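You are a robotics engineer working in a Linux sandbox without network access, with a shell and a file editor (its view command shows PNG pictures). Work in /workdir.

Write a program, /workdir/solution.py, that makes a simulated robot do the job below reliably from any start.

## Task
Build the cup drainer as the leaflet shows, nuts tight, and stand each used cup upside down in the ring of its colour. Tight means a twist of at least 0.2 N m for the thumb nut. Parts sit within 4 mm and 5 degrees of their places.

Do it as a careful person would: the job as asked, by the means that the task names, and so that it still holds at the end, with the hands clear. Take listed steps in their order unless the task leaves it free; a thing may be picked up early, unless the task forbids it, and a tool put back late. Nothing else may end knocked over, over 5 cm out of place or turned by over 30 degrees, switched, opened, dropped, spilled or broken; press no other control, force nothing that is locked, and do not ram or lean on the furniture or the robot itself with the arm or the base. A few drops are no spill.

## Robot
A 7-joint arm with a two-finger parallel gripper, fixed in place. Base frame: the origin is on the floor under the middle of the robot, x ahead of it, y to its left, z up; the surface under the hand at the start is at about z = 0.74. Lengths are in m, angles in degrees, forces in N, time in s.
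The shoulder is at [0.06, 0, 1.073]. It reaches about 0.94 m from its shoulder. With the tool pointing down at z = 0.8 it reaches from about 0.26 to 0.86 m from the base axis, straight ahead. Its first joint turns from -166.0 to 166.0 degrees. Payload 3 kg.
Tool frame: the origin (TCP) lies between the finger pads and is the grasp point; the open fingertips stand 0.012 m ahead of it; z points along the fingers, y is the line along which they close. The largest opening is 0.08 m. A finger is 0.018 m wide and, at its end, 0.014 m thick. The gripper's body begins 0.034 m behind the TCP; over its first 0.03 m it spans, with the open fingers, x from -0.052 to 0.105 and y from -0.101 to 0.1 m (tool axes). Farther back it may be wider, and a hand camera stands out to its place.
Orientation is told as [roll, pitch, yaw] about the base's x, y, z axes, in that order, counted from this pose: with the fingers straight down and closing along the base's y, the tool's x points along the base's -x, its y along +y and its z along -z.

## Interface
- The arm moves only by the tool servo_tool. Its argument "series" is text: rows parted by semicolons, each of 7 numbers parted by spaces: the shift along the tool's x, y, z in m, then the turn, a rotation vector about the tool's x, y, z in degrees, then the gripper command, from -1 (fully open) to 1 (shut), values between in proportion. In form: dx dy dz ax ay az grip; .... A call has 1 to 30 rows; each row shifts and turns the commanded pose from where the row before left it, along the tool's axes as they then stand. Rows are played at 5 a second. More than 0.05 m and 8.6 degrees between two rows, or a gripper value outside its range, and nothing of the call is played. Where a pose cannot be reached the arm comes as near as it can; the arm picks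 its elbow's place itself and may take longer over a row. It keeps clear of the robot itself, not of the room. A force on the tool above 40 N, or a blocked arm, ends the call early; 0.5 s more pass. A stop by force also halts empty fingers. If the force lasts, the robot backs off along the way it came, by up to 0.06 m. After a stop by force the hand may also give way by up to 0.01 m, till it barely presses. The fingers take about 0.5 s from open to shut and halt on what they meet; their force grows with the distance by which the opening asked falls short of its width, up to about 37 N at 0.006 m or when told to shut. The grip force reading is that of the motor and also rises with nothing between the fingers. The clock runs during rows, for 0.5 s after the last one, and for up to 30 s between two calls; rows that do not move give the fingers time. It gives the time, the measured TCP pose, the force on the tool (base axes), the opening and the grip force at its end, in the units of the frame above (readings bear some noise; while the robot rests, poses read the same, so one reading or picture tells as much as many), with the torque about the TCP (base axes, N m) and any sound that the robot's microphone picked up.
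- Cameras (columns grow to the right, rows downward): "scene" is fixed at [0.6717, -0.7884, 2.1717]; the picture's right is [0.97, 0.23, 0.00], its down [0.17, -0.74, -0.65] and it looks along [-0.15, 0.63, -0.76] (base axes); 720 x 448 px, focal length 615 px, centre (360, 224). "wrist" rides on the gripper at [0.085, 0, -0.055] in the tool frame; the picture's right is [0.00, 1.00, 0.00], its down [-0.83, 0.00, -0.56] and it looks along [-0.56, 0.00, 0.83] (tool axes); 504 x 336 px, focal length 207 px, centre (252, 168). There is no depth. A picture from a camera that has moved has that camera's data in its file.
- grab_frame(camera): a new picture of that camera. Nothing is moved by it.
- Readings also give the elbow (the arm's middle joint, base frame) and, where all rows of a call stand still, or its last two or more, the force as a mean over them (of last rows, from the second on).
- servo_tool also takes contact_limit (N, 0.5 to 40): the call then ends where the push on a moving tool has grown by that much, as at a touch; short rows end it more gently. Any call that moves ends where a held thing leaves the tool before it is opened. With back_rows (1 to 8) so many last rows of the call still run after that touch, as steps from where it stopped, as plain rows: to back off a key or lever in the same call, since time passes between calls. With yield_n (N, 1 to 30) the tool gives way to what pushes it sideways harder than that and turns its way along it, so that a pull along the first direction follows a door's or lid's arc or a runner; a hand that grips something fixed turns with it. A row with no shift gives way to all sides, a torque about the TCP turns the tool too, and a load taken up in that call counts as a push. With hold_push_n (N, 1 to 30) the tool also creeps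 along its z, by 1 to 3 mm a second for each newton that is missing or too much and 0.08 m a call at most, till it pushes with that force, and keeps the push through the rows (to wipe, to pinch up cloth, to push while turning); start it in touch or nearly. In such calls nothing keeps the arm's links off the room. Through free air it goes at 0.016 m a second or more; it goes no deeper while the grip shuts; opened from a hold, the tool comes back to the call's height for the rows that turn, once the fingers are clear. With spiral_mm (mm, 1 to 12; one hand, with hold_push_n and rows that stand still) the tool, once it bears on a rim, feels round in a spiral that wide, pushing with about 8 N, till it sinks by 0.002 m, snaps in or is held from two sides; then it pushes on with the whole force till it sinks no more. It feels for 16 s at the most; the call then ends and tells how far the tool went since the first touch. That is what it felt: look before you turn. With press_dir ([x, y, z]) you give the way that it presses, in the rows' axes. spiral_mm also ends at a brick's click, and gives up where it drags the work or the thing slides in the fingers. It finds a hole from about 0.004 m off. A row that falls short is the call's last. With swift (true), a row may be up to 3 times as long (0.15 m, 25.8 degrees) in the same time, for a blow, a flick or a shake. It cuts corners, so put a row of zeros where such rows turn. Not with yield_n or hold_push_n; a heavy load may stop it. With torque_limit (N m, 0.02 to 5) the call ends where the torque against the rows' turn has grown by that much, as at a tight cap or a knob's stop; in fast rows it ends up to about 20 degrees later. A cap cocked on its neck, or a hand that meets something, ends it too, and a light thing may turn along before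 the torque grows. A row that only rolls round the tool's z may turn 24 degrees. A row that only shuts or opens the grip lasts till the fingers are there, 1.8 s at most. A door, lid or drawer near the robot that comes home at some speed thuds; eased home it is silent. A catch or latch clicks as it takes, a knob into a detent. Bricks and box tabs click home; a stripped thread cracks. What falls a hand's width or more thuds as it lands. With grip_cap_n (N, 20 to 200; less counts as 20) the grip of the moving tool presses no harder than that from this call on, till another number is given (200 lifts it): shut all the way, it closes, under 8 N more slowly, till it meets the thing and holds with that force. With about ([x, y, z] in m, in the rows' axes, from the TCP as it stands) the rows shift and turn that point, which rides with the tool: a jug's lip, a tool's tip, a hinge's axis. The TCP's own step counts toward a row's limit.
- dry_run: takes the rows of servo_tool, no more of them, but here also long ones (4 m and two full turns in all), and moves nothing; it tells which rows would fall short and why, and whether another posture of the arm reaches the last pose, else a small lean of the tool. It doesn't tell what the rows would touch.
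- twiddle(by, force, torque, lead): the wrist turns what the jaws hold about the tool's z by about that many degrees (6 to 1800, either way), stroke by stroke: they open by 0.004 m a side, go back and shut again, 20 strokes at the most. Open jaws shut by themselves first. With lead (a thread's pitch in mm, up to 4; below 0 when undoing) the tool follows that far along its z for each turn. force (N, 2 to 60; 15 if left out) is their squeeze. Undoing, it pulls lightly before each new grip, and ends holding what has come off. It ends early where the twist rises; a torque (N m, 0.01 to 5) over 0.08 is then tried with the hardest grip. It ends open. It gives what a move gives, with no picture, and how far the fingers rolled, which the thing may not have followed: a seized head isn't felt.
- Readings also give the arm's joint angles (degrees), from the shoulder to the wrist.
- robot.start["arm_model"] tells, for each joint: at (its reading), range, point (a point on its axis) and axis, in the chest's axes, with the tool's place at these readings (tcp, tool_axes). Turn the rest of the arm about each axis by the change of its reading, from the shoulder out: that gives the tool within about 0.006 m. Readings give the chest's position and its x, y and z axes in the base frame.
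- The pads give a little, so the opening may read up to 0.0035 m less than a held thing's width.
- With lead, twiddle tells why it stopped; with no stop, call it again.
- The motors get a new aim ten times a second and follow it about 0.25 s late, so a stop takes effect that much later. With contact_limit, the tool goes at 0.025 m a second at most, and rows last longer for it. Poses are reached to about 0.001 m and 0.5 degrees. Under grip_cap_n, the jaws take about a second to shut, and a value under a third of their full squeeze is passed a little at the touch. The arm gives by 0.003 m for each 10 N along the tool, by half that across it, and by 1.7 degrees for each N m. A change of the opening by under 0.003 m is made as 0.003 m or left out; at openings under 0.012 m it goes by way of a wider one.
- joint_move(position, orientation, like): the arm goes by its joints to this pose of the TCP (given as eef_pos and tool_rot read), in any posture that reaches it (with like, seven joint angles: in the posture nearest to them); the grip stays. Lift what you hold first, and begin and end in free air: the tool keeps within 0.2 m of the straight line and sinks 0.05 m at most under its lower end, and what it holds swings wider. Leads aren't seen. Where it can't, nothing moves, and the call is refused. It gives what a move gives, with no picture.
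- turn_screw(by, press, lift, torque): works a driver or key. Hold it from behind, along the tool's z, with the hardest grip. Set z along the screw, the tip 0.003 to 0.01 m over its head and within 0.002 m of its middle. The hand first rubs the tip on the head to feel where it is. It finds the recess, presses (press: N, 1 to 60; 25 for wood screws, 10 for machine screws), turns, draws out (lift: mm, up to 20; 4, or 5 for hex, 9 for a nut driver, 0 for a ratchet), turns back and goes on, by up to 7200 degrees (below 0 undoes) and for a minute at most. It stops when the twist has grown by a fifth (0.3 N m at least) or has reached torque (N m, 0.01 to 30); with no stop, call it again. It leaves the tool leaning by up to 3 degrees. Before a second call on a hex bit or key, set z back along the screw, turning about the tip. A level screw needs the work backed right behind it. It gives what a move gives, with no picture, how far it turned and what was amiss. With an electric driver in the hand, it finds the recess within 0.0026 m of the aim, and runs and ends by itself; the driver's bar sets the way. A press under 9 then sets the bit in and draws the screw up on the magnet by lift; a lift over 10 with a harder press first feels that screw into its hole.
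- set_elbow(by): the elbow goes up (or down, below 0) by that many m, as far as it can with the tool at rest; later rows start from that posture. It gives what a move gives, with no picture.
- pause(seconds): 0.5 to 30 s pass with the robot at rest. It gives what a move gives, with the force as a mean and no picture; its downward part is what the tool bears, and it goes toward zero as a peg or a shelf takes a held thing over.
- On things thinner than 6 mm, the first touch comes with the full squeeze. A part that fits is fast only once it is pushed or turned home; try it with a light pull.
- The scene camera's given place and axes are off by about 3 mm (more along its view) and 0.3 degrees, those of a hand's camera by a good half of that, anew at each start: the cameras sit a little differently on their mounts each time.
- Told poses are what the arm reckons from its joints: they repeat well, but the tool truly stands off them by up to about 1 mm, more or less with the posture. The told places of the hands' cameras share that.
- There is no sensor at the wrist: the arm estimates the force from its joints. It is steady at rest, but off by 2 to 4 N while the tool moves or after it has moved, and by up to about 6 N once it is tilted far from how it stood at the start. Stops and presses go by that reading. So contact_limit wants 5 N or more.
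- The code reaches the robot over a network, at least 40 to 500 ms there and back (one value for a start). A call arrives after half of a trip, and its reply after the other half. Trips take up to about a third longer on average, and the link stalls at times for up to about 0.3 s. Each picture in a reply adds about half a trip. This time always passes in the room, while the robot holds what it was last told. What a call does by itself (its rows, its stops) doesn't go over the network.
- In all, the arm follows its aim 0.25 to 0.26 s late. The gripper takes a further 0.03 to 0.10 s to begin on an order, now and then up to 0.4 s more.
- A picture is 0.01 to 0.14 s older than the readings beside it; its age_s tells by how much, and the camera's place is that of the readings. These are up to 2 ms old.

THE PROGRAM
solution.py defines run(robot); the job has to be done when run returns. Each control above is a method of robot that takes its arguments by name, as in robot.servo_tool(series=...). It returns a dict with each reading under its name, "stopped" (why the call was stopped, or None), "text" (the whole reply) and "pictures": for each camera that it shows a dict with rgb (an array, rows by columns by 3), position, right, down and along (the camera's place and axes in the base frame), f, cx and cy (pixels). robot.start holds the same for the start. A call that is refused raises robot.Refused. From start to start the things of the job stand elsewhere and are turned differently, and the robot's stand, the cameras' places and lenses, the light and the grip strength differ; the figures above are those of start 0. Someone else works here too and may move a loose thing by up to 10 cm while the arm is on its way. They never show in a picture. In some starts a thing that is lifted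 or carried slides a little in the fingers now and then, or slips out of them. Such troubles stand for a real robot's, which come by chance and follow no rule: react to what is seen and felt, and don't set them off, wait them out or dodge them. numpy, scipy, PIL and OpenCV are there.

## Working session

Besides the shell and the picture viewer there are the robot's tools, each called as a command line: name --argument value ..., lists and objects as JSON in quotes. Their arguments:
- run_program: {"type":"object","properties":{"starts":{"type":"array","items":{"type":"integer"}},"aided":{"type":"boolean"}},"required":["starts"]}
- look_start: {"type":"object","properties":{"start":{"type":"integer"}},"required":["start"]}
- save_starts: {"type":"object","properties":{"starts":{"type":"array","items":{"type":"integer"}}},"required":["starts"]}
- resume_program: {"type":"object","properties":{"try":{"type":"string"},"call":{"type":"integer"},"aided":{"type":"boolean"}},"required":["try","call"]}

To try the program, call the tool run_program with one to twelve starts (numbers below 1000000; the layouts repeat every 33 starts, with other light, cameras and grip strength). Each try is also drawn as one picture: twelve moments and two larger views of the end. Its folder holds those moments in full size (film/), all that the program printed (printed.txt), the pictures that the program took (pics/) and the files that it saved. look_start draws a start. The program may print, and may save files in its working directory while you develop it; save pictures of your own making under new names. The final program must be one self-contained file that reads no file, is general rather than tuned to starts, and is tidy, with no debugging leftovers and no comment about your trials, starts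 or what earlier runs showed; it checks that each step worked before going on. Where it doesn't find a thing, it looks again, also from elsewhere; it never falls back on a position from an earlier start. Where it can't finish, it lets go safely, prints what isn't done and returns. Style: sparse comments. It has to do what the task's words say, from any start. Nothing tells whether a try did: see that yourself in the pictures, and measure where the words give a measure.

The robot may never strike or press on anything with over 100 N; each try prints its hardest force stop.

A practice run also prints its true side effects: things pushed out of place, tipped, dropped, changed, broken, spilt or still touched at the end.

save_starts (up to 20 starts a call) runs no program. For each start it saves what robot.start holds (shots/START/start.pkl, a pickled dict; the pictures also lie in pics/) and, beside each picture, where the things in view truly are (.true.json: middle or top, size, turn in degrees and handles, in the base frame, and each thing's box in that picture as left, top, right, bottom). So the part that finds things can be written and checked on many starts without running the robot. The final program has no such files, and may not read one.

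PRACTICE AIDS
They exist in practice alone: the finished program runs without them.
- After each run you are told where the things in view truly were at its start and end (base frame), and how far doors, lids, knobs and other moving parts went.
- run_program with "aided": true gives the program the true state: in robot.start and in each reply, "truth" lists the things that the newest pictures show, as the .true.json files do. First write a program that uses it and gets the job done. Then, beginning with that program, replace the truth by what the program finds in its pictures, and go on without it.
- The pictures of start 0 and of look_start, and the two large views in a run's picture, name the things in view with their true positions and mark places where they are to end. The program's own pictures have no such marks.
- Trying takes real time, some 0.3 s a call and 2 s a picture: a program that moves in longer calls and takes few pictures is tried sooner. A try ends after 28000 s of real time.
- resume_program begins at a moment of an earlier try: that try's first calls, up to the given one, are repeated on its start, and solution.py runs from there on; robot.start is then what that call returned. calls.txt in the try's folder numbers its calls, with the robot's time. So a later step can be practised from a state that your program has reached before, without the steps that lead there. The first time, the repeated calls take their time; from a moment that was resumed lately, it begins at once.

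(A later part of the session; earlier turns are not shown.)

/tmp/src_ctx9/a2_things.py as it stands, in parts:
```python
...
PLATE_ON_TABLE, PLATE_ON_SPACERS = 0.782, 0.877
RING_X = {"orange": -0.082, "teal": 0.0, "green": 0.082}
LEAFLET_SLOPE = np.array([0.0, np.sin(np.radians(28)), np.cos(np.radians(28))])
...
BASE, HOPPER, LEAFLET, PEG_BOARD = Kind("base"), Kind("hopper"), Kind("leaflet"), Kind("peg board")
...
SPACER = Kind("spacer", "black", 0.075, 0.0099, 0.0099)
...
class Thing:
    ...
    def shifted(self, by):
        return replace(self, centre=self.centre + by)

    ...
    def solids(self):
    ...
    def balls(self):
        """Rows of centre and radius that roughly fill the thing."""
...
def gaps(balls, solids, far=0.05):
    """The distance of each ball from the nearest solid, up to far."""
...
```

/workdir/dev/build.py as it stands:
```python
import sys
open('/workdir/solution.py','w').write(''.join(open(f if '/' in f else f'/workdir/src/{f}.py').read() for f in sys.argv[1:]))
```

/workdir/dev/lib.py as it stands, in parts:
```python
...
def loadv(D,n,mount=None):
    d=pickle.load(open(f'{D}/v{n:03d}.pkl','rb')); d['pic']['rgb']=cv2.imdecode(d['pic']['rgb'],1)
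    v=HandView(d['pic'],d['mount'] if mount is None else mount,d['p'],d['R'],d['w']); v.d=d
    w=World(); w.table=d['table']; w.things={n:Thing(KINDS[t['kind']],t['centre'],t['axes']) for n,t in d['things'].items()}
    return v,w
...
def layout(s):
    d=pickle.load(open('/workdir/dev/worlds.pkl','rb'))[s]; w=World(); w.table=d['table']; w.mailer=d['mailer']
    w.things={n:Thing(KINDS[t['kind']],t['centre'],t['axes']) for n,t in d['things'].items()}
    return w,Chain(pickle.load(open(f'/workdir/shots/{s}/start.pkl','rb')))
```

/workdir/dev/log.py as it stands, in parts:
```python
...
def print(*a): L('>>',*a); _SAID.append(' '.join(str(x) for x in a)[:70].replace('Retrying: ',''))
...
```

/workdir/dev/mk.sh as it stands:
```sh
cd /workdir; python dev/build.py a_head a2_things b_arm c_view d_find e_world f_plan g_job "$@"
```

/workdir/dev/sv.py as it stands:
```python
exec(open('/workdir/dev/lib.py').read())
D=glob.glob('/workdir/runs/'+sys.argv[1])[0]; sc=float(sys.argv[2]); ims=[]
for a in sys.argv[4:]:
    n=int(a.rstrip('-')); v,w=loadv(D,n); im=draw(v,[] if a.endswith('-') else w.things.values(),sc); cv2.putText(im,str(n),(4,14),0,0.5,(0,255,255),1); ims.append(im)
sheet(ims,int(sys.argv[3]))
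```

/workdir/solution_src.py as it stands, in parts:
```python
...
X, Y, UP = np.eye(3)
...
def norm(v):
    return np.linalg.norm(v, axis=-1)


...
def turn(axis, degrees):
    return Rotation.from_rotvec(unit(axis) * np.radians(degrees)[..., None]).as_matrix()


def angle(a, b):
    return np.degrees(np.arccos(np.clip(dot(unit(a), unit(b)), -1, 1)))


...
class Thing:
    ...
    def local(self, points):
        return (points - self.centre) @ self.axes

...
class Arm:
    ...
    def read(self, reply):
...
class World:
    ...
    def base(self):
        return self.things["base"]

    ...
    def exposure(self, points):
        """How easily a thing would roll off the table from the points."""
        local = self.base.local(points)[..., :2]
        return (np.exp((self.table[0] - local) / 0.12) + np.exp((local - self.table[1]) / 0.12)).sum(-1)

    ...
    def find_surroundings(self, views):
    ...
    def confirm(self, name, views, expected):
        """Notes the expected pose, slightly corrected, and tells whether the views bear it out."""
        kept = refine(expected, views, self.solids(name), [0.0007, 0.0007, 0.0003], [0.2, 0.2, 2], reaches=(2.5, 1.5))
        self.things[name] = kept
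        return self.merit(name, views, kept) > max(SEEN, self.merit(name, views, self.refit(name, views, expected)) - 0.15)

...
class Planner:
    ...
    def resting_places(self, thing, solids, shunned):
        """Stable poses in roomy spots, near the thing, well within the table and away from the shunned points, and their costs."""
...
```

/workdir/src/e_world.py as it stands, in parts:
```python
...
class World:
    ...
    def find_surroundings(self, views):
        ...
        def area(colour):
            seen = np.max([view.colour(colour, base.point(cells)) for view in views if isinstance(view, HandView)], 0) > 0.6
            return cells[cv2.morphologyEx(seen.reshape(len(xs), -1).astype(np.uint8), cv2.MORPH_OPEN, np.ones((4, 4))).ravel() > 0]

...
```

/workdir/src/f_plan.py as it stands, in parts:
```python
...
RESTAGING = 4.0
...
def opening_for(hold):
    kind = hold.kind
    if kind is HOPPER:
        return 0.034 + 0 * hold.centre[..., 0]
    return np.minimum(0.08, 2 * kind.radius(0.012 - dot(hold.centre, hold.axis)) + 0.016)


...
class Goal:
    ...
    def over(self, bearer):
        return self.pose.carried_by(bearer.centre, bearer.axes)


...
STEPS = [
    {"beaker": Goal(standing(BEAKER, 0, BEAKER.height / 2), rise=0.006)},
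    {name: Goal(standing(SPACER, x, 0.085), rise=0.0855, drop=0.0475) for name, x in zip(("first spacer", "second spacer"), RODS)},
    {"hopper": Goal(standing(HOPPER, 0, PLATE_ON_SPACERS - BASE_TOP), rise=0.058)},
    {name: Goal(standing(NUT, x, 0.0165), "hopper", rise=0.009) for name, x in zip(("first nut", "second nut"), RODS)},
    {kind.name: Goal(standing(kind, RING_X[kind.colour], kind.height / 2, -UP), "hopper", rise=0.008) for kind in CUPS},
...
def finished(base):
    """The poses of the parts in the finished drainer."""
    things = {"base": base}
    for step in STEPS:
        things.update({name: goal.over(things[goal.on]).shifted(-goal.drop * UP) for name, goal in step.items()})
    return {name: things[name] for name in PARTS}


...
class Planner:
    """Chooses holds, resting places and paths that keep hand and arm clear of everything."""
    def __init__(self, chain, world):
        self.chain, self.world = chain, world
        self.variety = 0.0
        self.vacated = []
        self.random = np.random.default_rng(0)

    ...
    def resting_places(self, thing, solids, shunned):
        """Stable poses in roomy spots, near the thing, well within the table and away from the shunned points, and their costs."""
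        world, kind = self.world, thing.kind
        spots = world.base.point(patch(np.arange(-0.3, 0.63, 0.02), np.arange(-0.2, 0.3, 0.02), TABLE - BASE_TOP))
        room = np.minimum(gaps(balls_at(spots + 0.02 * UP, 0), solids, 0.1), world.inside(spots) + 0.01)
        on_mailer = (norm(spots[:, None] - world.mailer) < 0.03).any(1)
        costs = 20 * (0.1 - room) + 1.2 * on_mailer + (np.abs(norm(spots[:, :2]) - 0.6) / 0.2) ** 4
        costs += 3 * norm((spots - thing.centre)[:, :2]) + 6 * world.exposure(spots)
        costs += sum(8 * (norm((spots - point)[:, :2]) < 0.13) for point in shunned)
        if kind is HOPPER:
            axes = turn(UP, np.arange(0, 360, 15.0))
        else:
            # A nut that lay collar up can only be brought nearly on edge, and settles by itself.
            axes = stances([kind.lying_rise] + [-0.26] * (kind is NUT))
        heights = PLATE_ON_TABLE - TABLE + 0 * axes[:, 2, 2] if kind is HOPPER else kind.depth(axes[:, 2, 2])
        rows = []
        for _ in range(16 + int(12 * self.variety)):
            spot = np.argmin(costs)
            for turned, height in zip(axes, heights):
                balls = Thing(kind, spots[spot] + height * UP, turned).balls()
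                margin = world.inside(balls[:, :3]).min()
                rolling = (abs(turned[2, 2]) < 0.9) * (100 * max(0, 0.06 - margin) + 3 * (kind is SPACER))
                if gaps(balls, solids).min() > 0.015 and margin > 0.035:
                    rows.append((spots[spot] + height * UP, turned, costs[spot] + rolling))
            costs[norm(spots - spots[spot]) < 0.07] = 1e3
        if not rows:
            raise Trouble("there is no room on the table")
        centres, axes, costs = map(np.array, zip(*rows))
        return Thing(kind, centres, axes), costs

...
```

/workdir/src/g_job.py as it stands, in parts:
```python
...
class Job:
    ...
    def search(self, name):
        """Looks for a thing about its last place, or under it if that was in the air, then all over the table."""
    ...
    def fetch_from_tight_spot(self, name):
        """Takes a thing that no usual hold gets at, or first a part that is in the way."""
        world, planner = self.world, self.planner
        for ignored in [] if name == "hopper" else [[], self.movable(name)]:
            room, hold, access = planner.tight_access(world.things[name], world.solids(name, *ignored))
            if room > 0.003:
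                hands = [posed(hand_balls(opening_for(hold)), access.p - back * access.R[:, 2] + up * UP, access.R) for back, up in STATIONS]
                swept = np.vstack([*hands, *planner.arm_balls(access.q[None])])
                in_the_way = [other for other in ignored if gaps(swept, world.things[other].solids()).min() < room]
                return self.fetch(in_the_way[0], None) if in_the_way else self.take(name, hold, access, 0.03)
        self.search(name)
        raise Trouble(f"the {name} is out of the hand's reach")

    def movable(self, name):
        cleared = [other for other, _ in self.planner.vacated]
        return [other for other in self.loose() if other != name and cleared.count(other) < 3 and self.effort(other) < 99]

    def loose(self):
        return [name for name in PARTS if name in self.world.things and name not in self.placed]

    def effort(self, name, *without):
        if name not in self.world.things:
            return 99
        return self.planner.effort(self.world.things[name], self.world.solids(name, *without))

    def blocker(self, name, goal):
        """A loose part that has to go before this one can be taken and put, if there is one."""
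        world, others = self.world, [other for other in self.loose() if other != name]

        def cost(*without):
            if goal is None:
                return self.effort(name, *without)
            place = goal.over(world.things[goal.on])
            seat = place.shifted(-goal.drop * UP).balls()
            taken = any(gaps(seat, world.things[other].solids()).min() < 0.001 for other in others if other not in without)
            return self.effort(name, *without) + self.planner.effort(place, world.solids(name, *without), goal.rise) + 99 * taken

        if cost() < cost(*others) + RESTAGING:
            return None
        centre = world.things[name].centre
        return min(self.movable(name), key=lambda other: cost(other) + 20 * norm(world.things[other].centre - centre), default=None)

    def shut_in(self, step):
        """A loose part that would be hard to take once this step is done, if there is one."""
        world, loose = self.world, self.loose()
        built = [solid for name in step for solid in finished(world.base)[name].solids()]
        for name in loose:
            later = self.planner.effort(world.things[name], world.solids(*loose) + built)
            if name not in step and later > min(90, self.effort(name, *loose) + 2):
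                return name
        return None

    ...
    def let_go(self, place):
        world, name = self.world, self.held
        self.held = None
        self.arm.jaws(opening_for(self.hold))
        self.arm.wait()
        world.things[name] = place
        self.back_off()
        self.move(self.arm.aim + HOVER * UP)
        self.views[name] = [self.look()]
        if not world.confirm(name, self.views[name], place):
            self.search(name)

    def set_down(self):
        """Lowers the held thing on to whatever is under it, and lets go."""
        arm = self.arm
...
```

```bash
cd /workdir; grep -an "" runs/056_start123/log.txt | sed -n '20,75p' | cut -c1-150
```

```text
20:[c44 v10 t86 cpu54] inspect
21: inspected bea 0.85/1.6 a0.73-;
22:[c52 v12 t97 cpu60] FETCH first spacer 
23:[c52 v12 t97 cpu61] take [ 0.   0.  27.5] lean-0.0 side0.0 yaw10 tilt-0 roll-0 cost0.2 q [ -1  57   0  70   0  53 -11]
24:  watch v13 0.79/1.0 a0.92 - 
25:  watch v14 0.88/1.0 a0.93 - 
26:  hold v15 0.80/0.7 a0.89 [-0.2  0.1 28.2] lean-0.0 side-0.0 w 0.0202 36.8 -
27:[c65 v15 t120 cpu62] put base [-0.142  0.     0.085] tilt0
28:  STOP joint_move the held thing left the tool; the commanded pose is now the measured one
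29:>> Retrying: the held thing left the tool; the commanded pose is now the measured one
30:[c70 v16 t126 cpu63] SEARCH first spacer
31: find first spacer True 0.91/3.0 a0.96 -
32:>> Retrying: the first spacer is not in the fingers
33:[c81 v19 t140 cpu68] FETCH first spacer 
34:[c81 v19 t140 cpu73] take [-7.8 -1.6  9.5] lean-91.9 side10.1 yaw119 tilt-2 roll1 cost0.0 q [  14   47   -5   95    4   37 -111]
35:  watch v20 0.80/1.0 a0.90 - 
36:  watch v21 0.64/1.0 a0.83 - 
37:  hold v22 0.83/0.6 a0.93 [-6.6  0.5 10.3] lean-92.5 side-0.7 w 0.0182 37.1 -
38:[c94 v22 t164 cpu87] put base [ 0.3  -0.02 -0.01] tilt90
39:  hold v23 0.62/0.6 a0.89 [-6.6  0.5 10.3] lean-92.5 side-0.7 w 0.0182 37.0 -
40:  lower True [0.1 0.  2. ] yaw39 tilt-2 roll-0
41:  left v24 0.74/1.0 a0.79 off [0.7 0.7 0.1] -
42:[c107 v24 t194 cpu89] FETCH first spacer 
43:[c107 v24 t194 cpu106] take [17.2  0.  23.5] lean50.0 side0.0 yaw-140 tilt-40 roll0 cost2.3 q [-44  50  17  99  54  32  60]
44:  watch v25 0.88/1.0 a0.92 - 
45:  watch v26 0.89/1.0 a0.94 - 
46:  hold v27 0.87/0.7 a0.94 [17.1  0.5 23.6] lean49.8 side-0.1 w 0.0189 37.0 -
47:[c122 v27 t231 cpu124] put base [ 0.3   -0.02   0.017] tilt0
48:  hold v28 0.85/0.7 a0.91 [17.1  0.5 23.6] lean49.8 side-0.1 w 0.0189 37.2 -
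49:  lower True [ 0.1 -0.   2.3] yaw70 tilt50 roll-0
50:[c136 v29 t266 cpu125] SEARCH first spacer
51: find first spacer True 0.72/3.0 a0.86 -
52:  left v32 0.73/1.0 a0.84 off [ 51.8  27.7 -22.5] -
53:[c148 v32 t283 cpu135] FETCH second spacer BLOCKER
54:[c148 v32 t283 cpu148] take [-3.9  0.  22.2] lean170.0 side0.0 yaw140 tilt-10 roll0 cost0.6 q [  -8   61   -2   66   -5   45 -146]
55:  watch v33 0.78/1.0 a0.86 - 
56:  watch v34 0.76/1.0 a0.91 - 
57:  hold v35 0.71/0.7 a0.91 [-4.4 -0.  22.6] lean169.9 side-0.0 w 0.0198 37.5 -
58:[c161 v35 t321 cpu161] put base [ 0.3   -0.04   0.017] tilt180
59:  hold v36 0.67/0.7 a0.83 [-4.4 -0.  22.6] lean169.9 side-0.0 w 0.0198 37.0 -
60:  lower True [-0.2  0.1  2.8] yaw0 tilt-10 roll0
61:[c174 v37 t350 cpu162] SEARCH second spacer
62: find second spacer True 0.89/3.0 a0.95 -
63:  left v40 0.88/1.0 a0.89 off [  0.1  28.  -22.9] -
64:[c185 v40 t363 cpu172] FETCH second spacer BLOCKER
65:[c185 v40 t363 cpu184] take [22.5  0.   5. ] lean-90.0 side0.0 yaw-82 tilt-5 roll0 cost1.0 q [-24  49   1  93   5  41  56]
66:  watch v41 0.82/1.0 a0.95 - 
67:  watch v42 0.75/1.0 a0.90 - 
68:  hold v43 0.80/0.6 a0.88 [22.4  0.1  4.5] lean-89.9 side0.0 w 0.0186 36.4 -
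69:[c199 v43 t403 cpu198] put base [ 0.36 -0.14 -0.01] tilt90
70:  hold v44 0.82/0.6 a0.89 [22.4  0.1  4.5] lean-89.9 side0.0 w 0.0186 37.2 -
71:  lower True [ 0.1 -0.2  2.3] yaw-60 tilt0 roll0
72:[c210 v45 t427 cpu198] SEARCH second spacer
73: find second spacer True 0.80/3.0 a0.92 -
74:  left v48 0.79/1.0 a0.86 off [-7.  -3.9  0.8] -
75:[c221 v48 t441 cpu208] FETCH second spacer BLOCKER
```

```bash
cd /workdir; python dev/sv.py 056_start123 0.85 3 24 28 29 30 36 37 >/dev/null 2>&1
```

```text
(no output)
```

View /workdir/view/a.png

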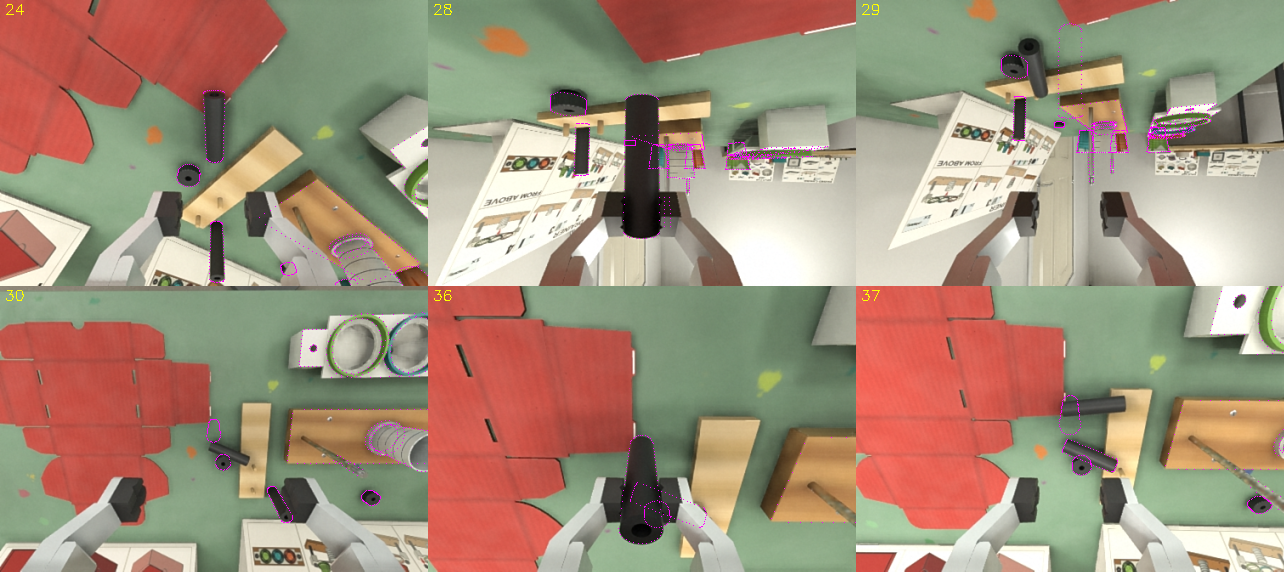

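```bash
cd /workdir; grep -an "" runs/056_start120/log.txt | grep -a -B16 -A14 "no way to put" | cut -c1-150 | head -48; for d in runs/05[456]_start*; do grep -a -A6 "put base" $d/log.txt | grep -aE "put base|SEARCH|left v" | awk -v d=$d '/put base/{p=$0;s=0} /SEARCH/{s=1} /left v/{if(s) print d, substr(p,index(p,"put")), substr($0,index($0,"off"))}'; done | grep -av start123
```

```text
139:  STOP servo_tool stopped in row 5: it sank and bears again, or is held from two sides; the commanded pose is now the measured one
140:  spiral 751.6 [0.1178, 0.6202, 0.8989]
141:  TEXT servo_tool the tool went since the first touch: [-0.0009, -0.0011, -0.0074]
142:  lower True [-1.5 -1.2  0.2] yaw-170 tilt1 roll0
143:  left v69 0.63/1.0 a0.89 off [-0.4 -1.   0.1] -
144:[c374 v69 t757 cpu211] tighten first nut
145:  twiddle 720.0 5 [0.118, 0.6199, 0.8984] [-0.7, 0.0, -0.4] [0.12, -0.08, -0.12]
146:  twiddle 720.0 5 [0.1173, 0.6201, 0.8981] [-0.4, -0.4, -0.1] [-0.16, 0.2, -0.03]
147:  twiddle 720.0 5 [0.1175, 0.6203, 0.8987] [0.2, -0.3, -0.5] [0.09, -0.07, -0.09]
148:  STOP twiddle the twist at the wrist rose to the torque asked for
149:  twiddle 11.0 2 [0.1187, 0.6197, 0.9016] [0.0, 0.0, 161.7] [0.01, -0.21, -0.04]
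150:  STOP servo_tool stopped in row 10: the torque grew by the amount asked; the commanded pose is now the measured one
151: tightened [0.1184 0.62   0.8865] -
152:[c404 v70 t933 cpu212] inspect
153: inspected bea 0.00/0.0 a0.00-; fir 0.00/0.0 a0.00-; sec 0.00/0.0 a0.00-; hop 0.96/1.7 a0.87-; sec 0.72/1.0 a0.90-; fir 0.88/1.0 a0.86-;
154:[c412 v72 t943 cpu214] FETCH orange cup 
155:>> Retrying: there is no way to put the orange cup down
156:[c412 v72 t943 cpu217] FETCH orange cup 
157:>> Retrying: there is no way to put the orange cup down
158:[c412 v72 t943 cpu220] FETCH orange cup 
159:[c412 v72 t943 cpu222] take [19.2  0.  25.1] lean50.0 side0.0 yaw160 tilt50 roll0 cost2.9 q [  75   22    9  138   84   45 -153]
160:  watch v73 0.74/1.0 a0.66 - 
161:  watch v74 0.55/1.0 a0.49 - 
162:  jaws 60.6 0.0645 15.7
163:  hold v75 0.79/0.7 a0.28 [19.1  0.  25.2] lean49.8 side-0.0 w 0.0639 13.8 -
164:[c427 v75 t970 cpu226] put base [ 0.3   -0.12   0.008] tilt80
165:  hold v76 0.72/0.7 a0.41 [19.1  0.  25.2] lean49.8 side-0.0 w 0.0639 13.2 -
166:  lower True [ 0.1 -0.   2.3] yaw140 tilt-30 roll0
167:  left v77 0.71/1.0 a0.85 off [1.5 1.3 0. ] -
168:[c441 v77 t991 cpu229] FETCH orange cup 
169:[c441 v77 t991 cpu232] take [19.2  0.  16.1] lean-130.0 side0.0 yaw-41 tilt-50 roll0 cost3.2 q [26 66  9 65 41 72 52]
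170:  watch v78 0.80/1.0 a0.83 - 
171:  watch v79 0.81/1.0 a0.82 - 
runs/054_start100 put base [0.36  0.06  0.008] tilt80 off [-3.4 -2.9  0.5] -
runs/054_start101 put base [0.36  0.04  0.008] tilt80 off [-5.1  0.7  0. ] -
runs/054_start101 put base [0.36  0.04  0.008] tilt80 off [-4.7  0.7 -0.2] -
runs/054_start102 put base [0.34  0.02  0.008] tilt80 off [15.5 -8.2  0. ] -
runs/054_start102 put base [0.36  0.02  0.008] tilt80 off [-2.1 -0.6  0.5] -
runs/054_start102 put base [0.34  0.02  0.008] tilt80 off [-6.9  5.7 -1.3] -
runs/054_start102 put base [0.34  0.02  0.008] tilt80 off [13.3 -7.9 -0.4] -
runs/054_start102 put base [0.36  0.02  0.008] tilt80 off [ 6.7  1.2 -0.1] -
runs/054_start102 put base [0.36 0.02 0.02] tilt180 off [-3.   0.7  2. ] -
runs/054_start103 put base [-0.142  0.     0.085] tilt0 off [-0.8 -0.1 -0. ] -
runs/054_start103 put base [ 0.3   -0.04   0.008] tilt80 off [ 5.  10.8  1.3] -
runs/054_start103 put base [ 0.38  -0.04   0.008] tilt80 off [-5.3 -1.4  1.6] -
runs/054_start104 put base [ 0.3  -0.04  0.02] tilt180 off [-2.   2.4  5.9] -
runs/054_start104 put base [ 0.3  -0.04  0.02] tilt180 off [-1.9  2.   6. ] -
runs/054_start105 put base [ 0.3   -0.04   0.015] tilt0 off [-4.   3.2  3.3] -
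runs/054_start105 put base [ 0.36  -0.06   0.008] tilt80 off [-5.8 -0.2  2.8] -
runs/054_start106 put base [0.36  0.02  0.008] tilt80 off [ 4.  -0.5  0.1] -
runs/054_start106 put base [0.36  0.02  0.008] tilt80 off [ 3.3 -1.5  0.1] -
runs/054_start107 put base [ 0.32  -0.02   0.008] tilt80 off [-39.1  20.1  -1.6] -
runs/054_start107 put base [ 0.32  -0.02   0.008] tilt80 off [-27.8  35.4  -2. ] -
runs/054_start107 put base [0.32  0.1   0.008] tilt80 off [2.4 5.  1.5] -
runs/054_start107 put base [0.38  0.1   0.008] tilt80 off [4.8 0.3 6. ] -
runs/055_start108 put base [ 0.34 -0.08  0.02] tilt180 off [-1.8  1.2  2.6] -
runs/055_start108 put base [ 0.34 -0.08  0.02] tilt180 off [-2.6  1.5  2. ] -
runs/055_start108 put base [ 0.34 -0.08  0.02] tilt180 off [ 2.  -6.3  5.4] -
runs/055_start109 put base [0.38 0.06 0.02] tilt180 off [-1.1  2.1  0.8] -
runs/055_start110 put base [-0.142  0.     0.085] tilt0 off [-1.2  1.1  0.6] -
runs/055_start110 put base [ 0.3   -0.12   0.008] tilt80 off [-2.7  6.1 -0.3] -
runs/055_start110 put base [ 0.3   -0.12   0.008] tilt80 off [-42.6  41.3  -0.8] -
runs/055_start110 put base [ 0.3  -0.1   0.02] tilt180 off [-1.7 -5.8  1.9] -
runs/055_start111 put base [0.36  0.02  0.008] tilt80 off [-11.8   3.7   1.3] -
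runs/055_start111 put base [0.36  0.04  0.008] tilt80 off [-6.1  0.8  1.4] -
runs/055_start111 put base [0.36  0.04  0.008] tilt80 off [-5.4 -3.8  2.4] -
runs/055_start112 put base [0.36  0.02  0.008] tilt80 off [-17.7   6.7  -0.1] -
runs/055_start112 put base [0.36  0.02  0.008] tilt80 off [ -7.6 -11.6   1.7] -
runs/055_start112 put base [0.36  0.02  0.008] tilt80 off [4.5 1.4 1.1] -
runs/055_start113 put base [0.36  0.06  0.008] tilt80 off [2.6 3.1 1.2] -
runs/055_start114 put base [0.38 0.06 0.02] tilt180 off [-3.9  0.9  1.7] -
runs/055_start114 put base [0.38 0.06 0.02] tilt180 off [-1.3 -1.4  2.7] -
runs/055_start114 put base [0.44  0.02  0.008] tilt80 off [2.6 1.1 3.5] -
runs/055_start115 put base [ 0.36  -0.06   0.008] tilt80 off [-1.9  2.7  1.9] -
runs/055_start115 put base [ 0.36  -0.06   0.008] tilt80 off [6.3 1.3 2.6] -
runs/056_start116 put base [0.38 0.1  0.02] tilt0 off [0.8 4.5 0.8] -
runs/056_start116 put base [ 0.3   -0.06   0.008] tilt80 off [ 2.1  8.3 -0.2] -
runs/056_start116 put base [0.5  0.08 0.02] tilt180 off [ 0.  -0.1  3.2] -
runs/056_start116 put base [0.5  0.08 0.02] tilt180 off [ 3.5 -3.2  3. ] -
runs/056_start116 put base [0.38  0.1   0.008] tilt80 off [4.1 1.8 1.3] -
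runs/056_start116 put base [0.38 0.1  0.02] tilt180 off [0.9 4.6 1.8] -
runs/056_start116 put base [0.36  0.02  0.008] tilt80 off [-2.9 18.5  1.2] -
runs/056_start117 put base [ 0.36  -0.06   0.008] tilt80 off [-0.3  3.5  2.7] -
runs/056_start117 put base [ 0.36  -0.06   0.008] tilt80 off [ 2.7 -3.8  4.9] -
runs/056_start117 put base [ 0.4   -0.04   0.008] tilt80 off [-0.6  5.9  2.4] -
runs/056_start118 put base [ 0.3   -0.12   0.008] tilt80 off [2.9 4.3 2.2] -
runs/056_start118 put base [ 0.3   -0.12   0.008] tilt80 off [-15.8 -35.9   5.8] -
runs/056_start118 put base [0.34 0.02 0.02] tilt0 off [ 9.6 34.1 -1.1] -
runs/056_start118 put base [ 0.38  -0.04   0.008] tilt80 off [2.7 2.2 2. ] -
runs/056_start119 put base [ 0.3  -0.1   0.02] tilt180 off [ 0.6 -1.9  2.8] -
runs/056_start119 put base [0.34 0.02 0.02] tilt0 off [ 0.5  5.3 -0.1] -
runs/056_start120 put base [ 0.3   -0.12  -0.005] tilt105 off [ 0.6 -1.9 -1.3] -
runs/056_start120 put base [ 0.3  -0.12  0.02] tilt180 off [-1.4 -2.   2.5] -
runs/056_start120 put base [ 0.3  -0.12  0.02] tilt180 off [-1.1 -5.6  5.4] -
runs/056_start121 put base [ 0.32 -0.    0.02] tilt0 off [13.3 -1.4 -0.3] -
runs/056_start121 put base [ 0.34  -0.14   0.008] tilt80 off [-11.3  14.5   0.4] -
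runs/056_start121 put base [ 0.34 -0.14  0.02] tilt180 off [-6.8 -5.8  2.2] -
runs/056_start121 put base [ 0.34  -0.14   0.008] tilt80 off [-9.2 10.   1.2] -
runs/056_start121 put base [ 0.32 -0.    0.02] tilt180 off [-0.6 -3.6  2.1] -
runs/056_start121 put base [ 0.32  -0.     0.008] tilt80 off [-3.2  1.3  3.8] -
runs/056_start122 put base [0.36  0.06  0.008] tilt80 off [-4.8 -4.6  1.2] -
runs/056_start122 put base [0.36  0.04  0.008] tilt80 off [-5.1 -0.5 -0. ] -
runs/056_start122 put base [0.36  0.06  0.008] tilt80 off [ 1.9  2.4 -0.3] -
```

```bash
cd /workdir; cp -r src /tmp/src_ctx11; cat > dev/t59.py <<'E'
exec(open('/workdir/dev/lib.py').read())
out={}
for s in range(33):
    try: w,ch=layout(s)
    except Exception as e: print(s,'no layout'); continue
    j=Job.__new__(Job); j.world=w; j.planner=Planner(ch,w); j.placed={}
    fin=finished(w.base); row=[]
    for step in STEPS:
        for name,goal in step.items():
            if name not in w.things: continue
            b=j.blocker(name,goal)
            if b: row.append(f'{name}<{b}({j.effort(name):.0f},{j.effort(b):.0f})')
        for name,goal in step.items(): w.things[name]=fin[name]; j.placed[name]=goal
    if row: print(s,row,flush=True)
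E
time python dev/t59.py > /tmp/old.txt; cat /tmp/old.txt
python - <<'E'
s=open('src/g_job.py').read()
old=s[s.index('    def movable(self, name):'):s.index('    def loose(self):')]
new='''    def movable(self, name):
        """The other loose parts that have not been cleared away too often."""
        cleared = [other for other, _ in self.planner.vacated]
        return [other for other in self.loose() if other != name and cleared.count(other) < 3]

'''
s=s.replace(old,new)
s=s.replace('''[[], self.movable(name)]:''','''[[], [other for other in self.movable(name) if self.effort(other) < 99]]:''')
old=s[s.index('        world, others = self.world, [other for other in self.loose() if other != name]\n'):s.index('    def shut_in(')]
new='''        world, others = self.world, self.movable(name)

        def cost(*without):
            if goal is None:
                return self.effort(name, *without)
            place = goal.over(world.things[goal.on])
            seat = place.shifted(-goal.drop * UP).balls()
            taken = any(gaps(seat, world.things[other].solids()).min() < 0.001 for other in others if other not in without)
            return self.effort(name, *without) + self.planner.effort(place, world.solids(name, *without), goal.rise) + 99 * taken

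        bearable = cost(*others) + RESTAGING
        if cost() < bearable:
            return None
        efforts = {other: self.effort(other) for other in others}
        to_go = sorted(others, key=lambda other: efforts[other] + 50 * norm(world.things[other].centre - world.things[name].centre))
        for spared in to_go[::-1]:
            rest = [other for other in to_go if other != spared]
            if cost(*rest) < bearable:
                to_go = rest
        return next((other for other in to_go if efforts[other] < 99 or self.planner.variety), None)

'''
s=s.replace(old,new)
old='''        if not world.confirm(name, self.views[name], place):
            self.search(name)
'''
new='''        if not world.confirm(name, self.views[name], place):
            self.search(name)
            if angle(world.things[name].axis, place.axis) > 60:
                self.planner.unsteady.append(place.centre)
'''
assert old in s; s=s.replace(old,new)
open('src/g_job.py','w').write(s)
s=open('src/f_plan.py').read()
s=s.replace('''        self.vacated = []
''','''        self.vacated, self.unsteady = [], []
''')
old=s[s.index('        on_mailer = (norm('):s.index('        if kind is HOPPER:\n            axes = turn(UP, np.arange(0, 360, 15.0))')]
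new='''        to_mailer = norm(spots[:, None] - world.mailer).min(1, initial=1)
        spots += MAILER_THICKNESS * (to_mailer < 0.012)[:, None] * UP
        costs = 20 * (0.1 - room) + (7 if kind is SPACER else 1.2) * (to_mailer < 0.03) + (np.abs(norm(spots[:, :2]) - 0.6) / 0.2) ** 4
        costs += 3 * norm((spots - thing.centre)[:, :2]) + 6 * world.exposure(spots)
        costs += sum(8 * (norm((spots - point)[:, :2]) < 0.13) for point in shunned)
        costs += sum(3 * (norm((spots - point)[:, :2]) < 0.05) for point in self.unsteady)
'''
s=s.replace(old,new)
open('src/f_plan.py','w').write(s)
s=open('src/a2_things.py').read()
s=s.replace('''RING_X = {''','''MAILER_THICKNESS = 0.002
RING_X = {''',1)
open('src/a2_things.py','w').write(s)
E
time python dev/t59.py > /tmp/new.txt; cat /tmp/new.txt
```

```text
4 ['second spacer<first spacer(0,3)']
22 ['first nut<teal cup(99,1)']
Still running in the background as job /tmp/bash_jobs.1000/9ccdf8e80a77 (pid 14107).
real	5m58.527s
user	7m15.247s
sys	0m12.682s
```

```bash
cd /workdir; cat /tmp/new.txt; cat > dev/t60.py <<'E'
exec(open('/workdir/dev/lib.py').read())
D='/workdir/runs/056_start123'
for n in (32,40,48,62,80):
    v,w=loadv(D,n); w0,ch=layout(24); w.mailer=w0.mailer
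    v2,w2=loadv(D,n+1); w.things=w2.things
    if v2.d['held']: continue
    j=Job.__new__(Job); j.world=w; j.planner=Planner(ch,w); j.placed={'beaker':STEPS[0]['beaker']}
    t=time.time()
    print(n,[(name,round(j.effort(name)),j.blocker(name,g)) for name,g in STEPS[1].items()],round(time.time()-t))
for name in ('first spacer','teal cup'):
    pl,c=j.planner.resting_places(w.things[name],w.solids(name),[]); o=np.argsort(c)
    print(name,np.unique(np.c_[w.base.local(pl.centre[pl.tilt<1]),c[pl.tilt<1]].round(3),axis=0)[:16].tolist())
E
python dev/t60.py
```

```text
4 ['second spacer<first spacer(0,3)']
22 ['first nut<teal cup(99,1)']
32 [('first spacer', 5, None), ('second spacer', 0, None)] 11
40 [('first spacer', 5, None), ('second spacer', 1, None)] 10
48 [('first spacer', 5, None), ('second spacer', 1, None)] 10
62 [('first spacer', 5, None), ('second spacer', 1, None)] 10
first spacer [[-0.04, 0.1, 0.017, 5.025], [0.08, 0.1, 0.017, 4.164], [0.16, 0.08, 0.017, 3.917], [0.3, -0.02, 0.017, 2.786], [0.34, 0.04, 0.017, 3.693], [0.36, -0.14, 0.017, 5.003]]
teal cup [[-0.1, -0.12, 0.02, 5.129]]
```

```bash
cd /workdir; cat > dev/t61.py <<'E'
exec(open('/workdir/dev/lib.py').read())
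D='/workdir/runs/056_start123'
w0,ch=layout(24); print(len(w0.mailer),w0.base.centre)
V=[loadv(D,i)[0] for i in range(1,6)]; w=loadv(D,33)[1]; w.find_surroundings(V)
m=w.base.local(w.mailer); print(len(m),m.min(0),m.max(0))
j=Job.__new__(Job); j.world=w; j.planner=Planner(ch,w); j.placed={'beaker':STEPS[0]['beaker']}
for name in ('first spacer','teal cup'):
    pl,c=j.planner.resting_places(w.things[name],w.solids(name),[])
    print(name,np.unique(np.c_[w.base.local(pl.centre[pl.tilt<1]),c[pl.tilt<1]].round(3),axis=0)[:16].tolist())
print([(n,round(j.effort(n),1),round(j.effort(n,*j.loose()),1),j.blocker(n,g)) for n,g in STEPS[1].items()])
print({n:w.base.local(t.centre).round(2).tolist() for n,t in w.things.items()}, w.table)
E
python dev/t61.py
```

```text
1029 [0.7235 0.0344 0.76  ]
1170 [ 0.33 -0.17 -0.02] [ 0.74  0.39 -0.02]
first spacer [[-0.02, 0.08, 0.017, 4.74], [0.08, 0.1, 0.017, 4.164], [0.16, -0.08, 0.017, 3.977], [0.16, 0.08, 0.017, 3.917], [0.24, -0.14, 0.017, 4.409], [0.3, -0.1, 0.017, 3.485], [0.3, -0.02, 0.017, 2.791], [0.32, 0.08, 0.017, 4.778], [0.36, -0.14, 0.017, 4.017], [0.36, 0.02, 0.017, 3.092]]
teal cup [[0.3, -0.12, 0.02, 4.816], [0.3, -0.04, 0.02, 4.275], [0.36, 0.02, 0.02, 4.918], [0.38, -0.06, 0.022, 5.039]]
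[('first spacer', np.float64(5.4), np.float64(0.7), None), ('second spacer', np.float64(0.4), np.float64(0.4), None)]
{'base': [0.0, 0.0, 0.0], 'peg board': [0.22, 0.03, -0.02], 'first leaflet': [0.03, 0.19, -0.02], 'second leaflet': [0.44, 0.25, -0.02], 'hopper': [0.01, -0.15, 0.02], 'orange cup': [-0.24, -0.01, 0.02], 'teal cup': [-0.2, 0.1, 0.02], 'green cup': [-0.23, -0.14, 0.02], 'beaker': [-0.0, -0.0, 0.03], 'first spacer': [0.27, 0.03, -0.0], 'second spacer': [0.18, 0.12, 0.02], 'first nut': [-0.02, 0.13, -0.01], 'second nut': [0.28, 0.05, -0.01]} [[-0.3  -0.22]
 [ 0.89  0.43]]
```

```bash
cd /workdir; sed -i 's/cv2.MORPH_OPEN, np.ones((4, 4))/cv2.MORPH_OPEN, np.ones((5, 5))/' src/e_world.py; sed -i 's/(to_mailer < 0.03) +/(to_mailer < 0.035) +/' src/f_plan.py; python dev/t61.py; cat > dev/t62.py <<'E'
exec(open('/workdir/dev/lib.py').read())
for D in sorted(glob.glob('/workdir/runs/05[456]_start*')):
    V=[loadv(D,i)[0] for i in range(1,6)]; w=loadv(D,7)[1]; old=w.table; w.find_surroundings(V)
    m=w.base.local(w.mailer); print(D[-3:],old.round(2).ravel(),w.table.round(2).ravel(),len(m),m.min(0)[:2].round(2) if len(m) else '')
E
python dev/t62.py
```

```text
1029 [0.7235 0.0344 0.76  ]
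1106 [ 0.32 -0.18 -0.02] [ 0.73  0.37 -0.02]
first spacer [[-0.02, 0.08, 0.017, 4.683], [0.08, 0.08, 0.017, 4.062], [0.16, 0.08, 0.017, 3.897], [0.18, -0.08, 0.017, 3.788], [0.24, -0.14, 0.017, 4.164], [0.28, -0.08, 0.017, 3.509], [0.3, -0.0, 0.017, 2.917], [0.32, -0.16, 0.017, 4.477], [0.36, 0.04, 0.017, 3.538]]
teal cup [[0.28, -0.1, 0.02, 4.739], [0.38, -0.06, 0.022, 4.927]]
[('first spacer', np.float64(5.4), np.float64(0.7), None), ('second spacer', np.float64(0.4), np.float64(0.4), None)]
{'base': [0.0, 0.0, 0.0], 'peg board': [0.22, 0.03, -0.02], 'first leaflet': [0.03, 0.19, -0.02], 'second leaflet': [0.44, 0.25, -0.02], 'hopper': [0.01, -0.15, 0.02], 'orange cup': [-0.24, -0.01, 0.02], 'teal cup': [-0.2, 0.1, 0.02], 'green cup': [-0.23, -0.14, 0.02], 'beaker': [-0.0, -0.0, 0.03], 'first spacer': [0.27, 0.03, -0.0], 'second spacer': [0.18, 0.12, 0.02], 'first nut': [-0.02, 0.13, -0.01], 'second nut': [0.28, 0.05, -0.01]} [[-0.31 -0.23]
 [ 0.88  0.42]]
100 [-0.3  -0.22  0.89  0.44] [-0.31 -0.23  0.89  0.43] 1134 [ 0.32 -0.19]
101 [-0.3  -0.22  0.89  0.45] [-0.3  -0.23  0.88  0.44] 1091 [ 0.32 -0.18]
102 [-0.3  -0.22  0.89  0.43] [-0.31 -0.23  0.89  0.42] 1175 [ 0.31 -0.19]
103 [-0.3  -0.22  0.89  0.48] [-0.31 -0.23  0.88  0.44] 1078 [ 0.31 -0.18]
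104 [-0.3  -0.22  0.89  0.43] [-0.3  -0.23  0.88  0.41] 1128 [ 0.31 -0.18]
105 [-0.29 -0.22  0.89  0.45] [-0.3  -0.23  0.88  0.44] 1146 [ 0.32 -0.18]
106 [-0.3  -0.22  0.89  0.45] [-0.31 -0.23  0.88  0.43] 1043 [ 0.33 -0.24]
107 [-0.3  -0.22  0.89  0.43] [-0.31 -0.23  0.88  0.42] 1106 [ 0.3  -0.25]
108 [-0.3  -0.22  0.89  0.39] [-0.31 -0.23  0.88  0.39] 1049 [ 0.31 -0.16]
109 [-0.3  -0.22  0.89  0.43] [-0.31 -0.23  0.88  0.41] 1072 [ 0.32 -0.18]
110 [-0.3  -0.22  0.89  0.43] [-0.31 -0.23  0.88  0.42] 1073 [ 0.32 -0.18]
111 [-0.3  -0.22  0.89  0.41] [-0.3  -0.23  0.88  0.4 ] 1107 [ 0.32 -0.18]
112 [-0.3  -0.22  0.89  0.5 ] [-0.31 -0.23  0.88  0.49] 1084 [ 0.31 -0.18]
113 [-0.3  -0.22  0.89  0.39] [-0.31 -0.23  0.89  0.38] 1173 [ 0.32 -0.19]
114 [-0.3  -0.22  0.89  0.46] [-0.31 -0.23  0.89  0.45] 1179 [ 0.31 -0.19]
115 [-0.3  -0.22  0.89  0.4 ] [-0.31 -0.23  0.88  0.38] 1083 [ 0.32 -0.18]
116 [-0.3  -0.22  0.89  0.42] [-0.31 -0.23  0.88  0.4 ] 1126 [ 0.32 -0.18]
117 [-0.3  -0.22  0.89  0.45] [-0.31 -0.23  0.88  0.44] 1148 [ 0.31 -0.18]
118 [-0.3  -0.22  0.89  0.41] [-0.3  -0.23  0.88  0.4 ] 1111 [ 0.32 -0.19]
119 [-0.3  -0.22  0.89  0.44] [-0.31 -0.23  0.89  0.43] 1108 [ 0.32 -0.18]
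120 [-0.3  -0.22  0.89  0.58] [-0.31 -0.23  0.88  0.56] 1194 [ 0.31 -0.19]
121 [-0.3  -0.22  0.89  0.49] [-0.31 -0.23  0.88  0.48] 1115 [ 0.31 -0.19]
122 [-0.3  -0.22  0.89  0.44] [-0.31 -0.23  0.88  0.44] 1198 [ 0.31 -0.19]
123 [-0.3  -0.22  0.89  0.43] [-0.31 -0.23  0.88  0.42] 1106 [ 0.32 -0.18]
```

```bash
cd /workdir; sh dev/mk.sh dev/log.py
```

```text
(no output)
```

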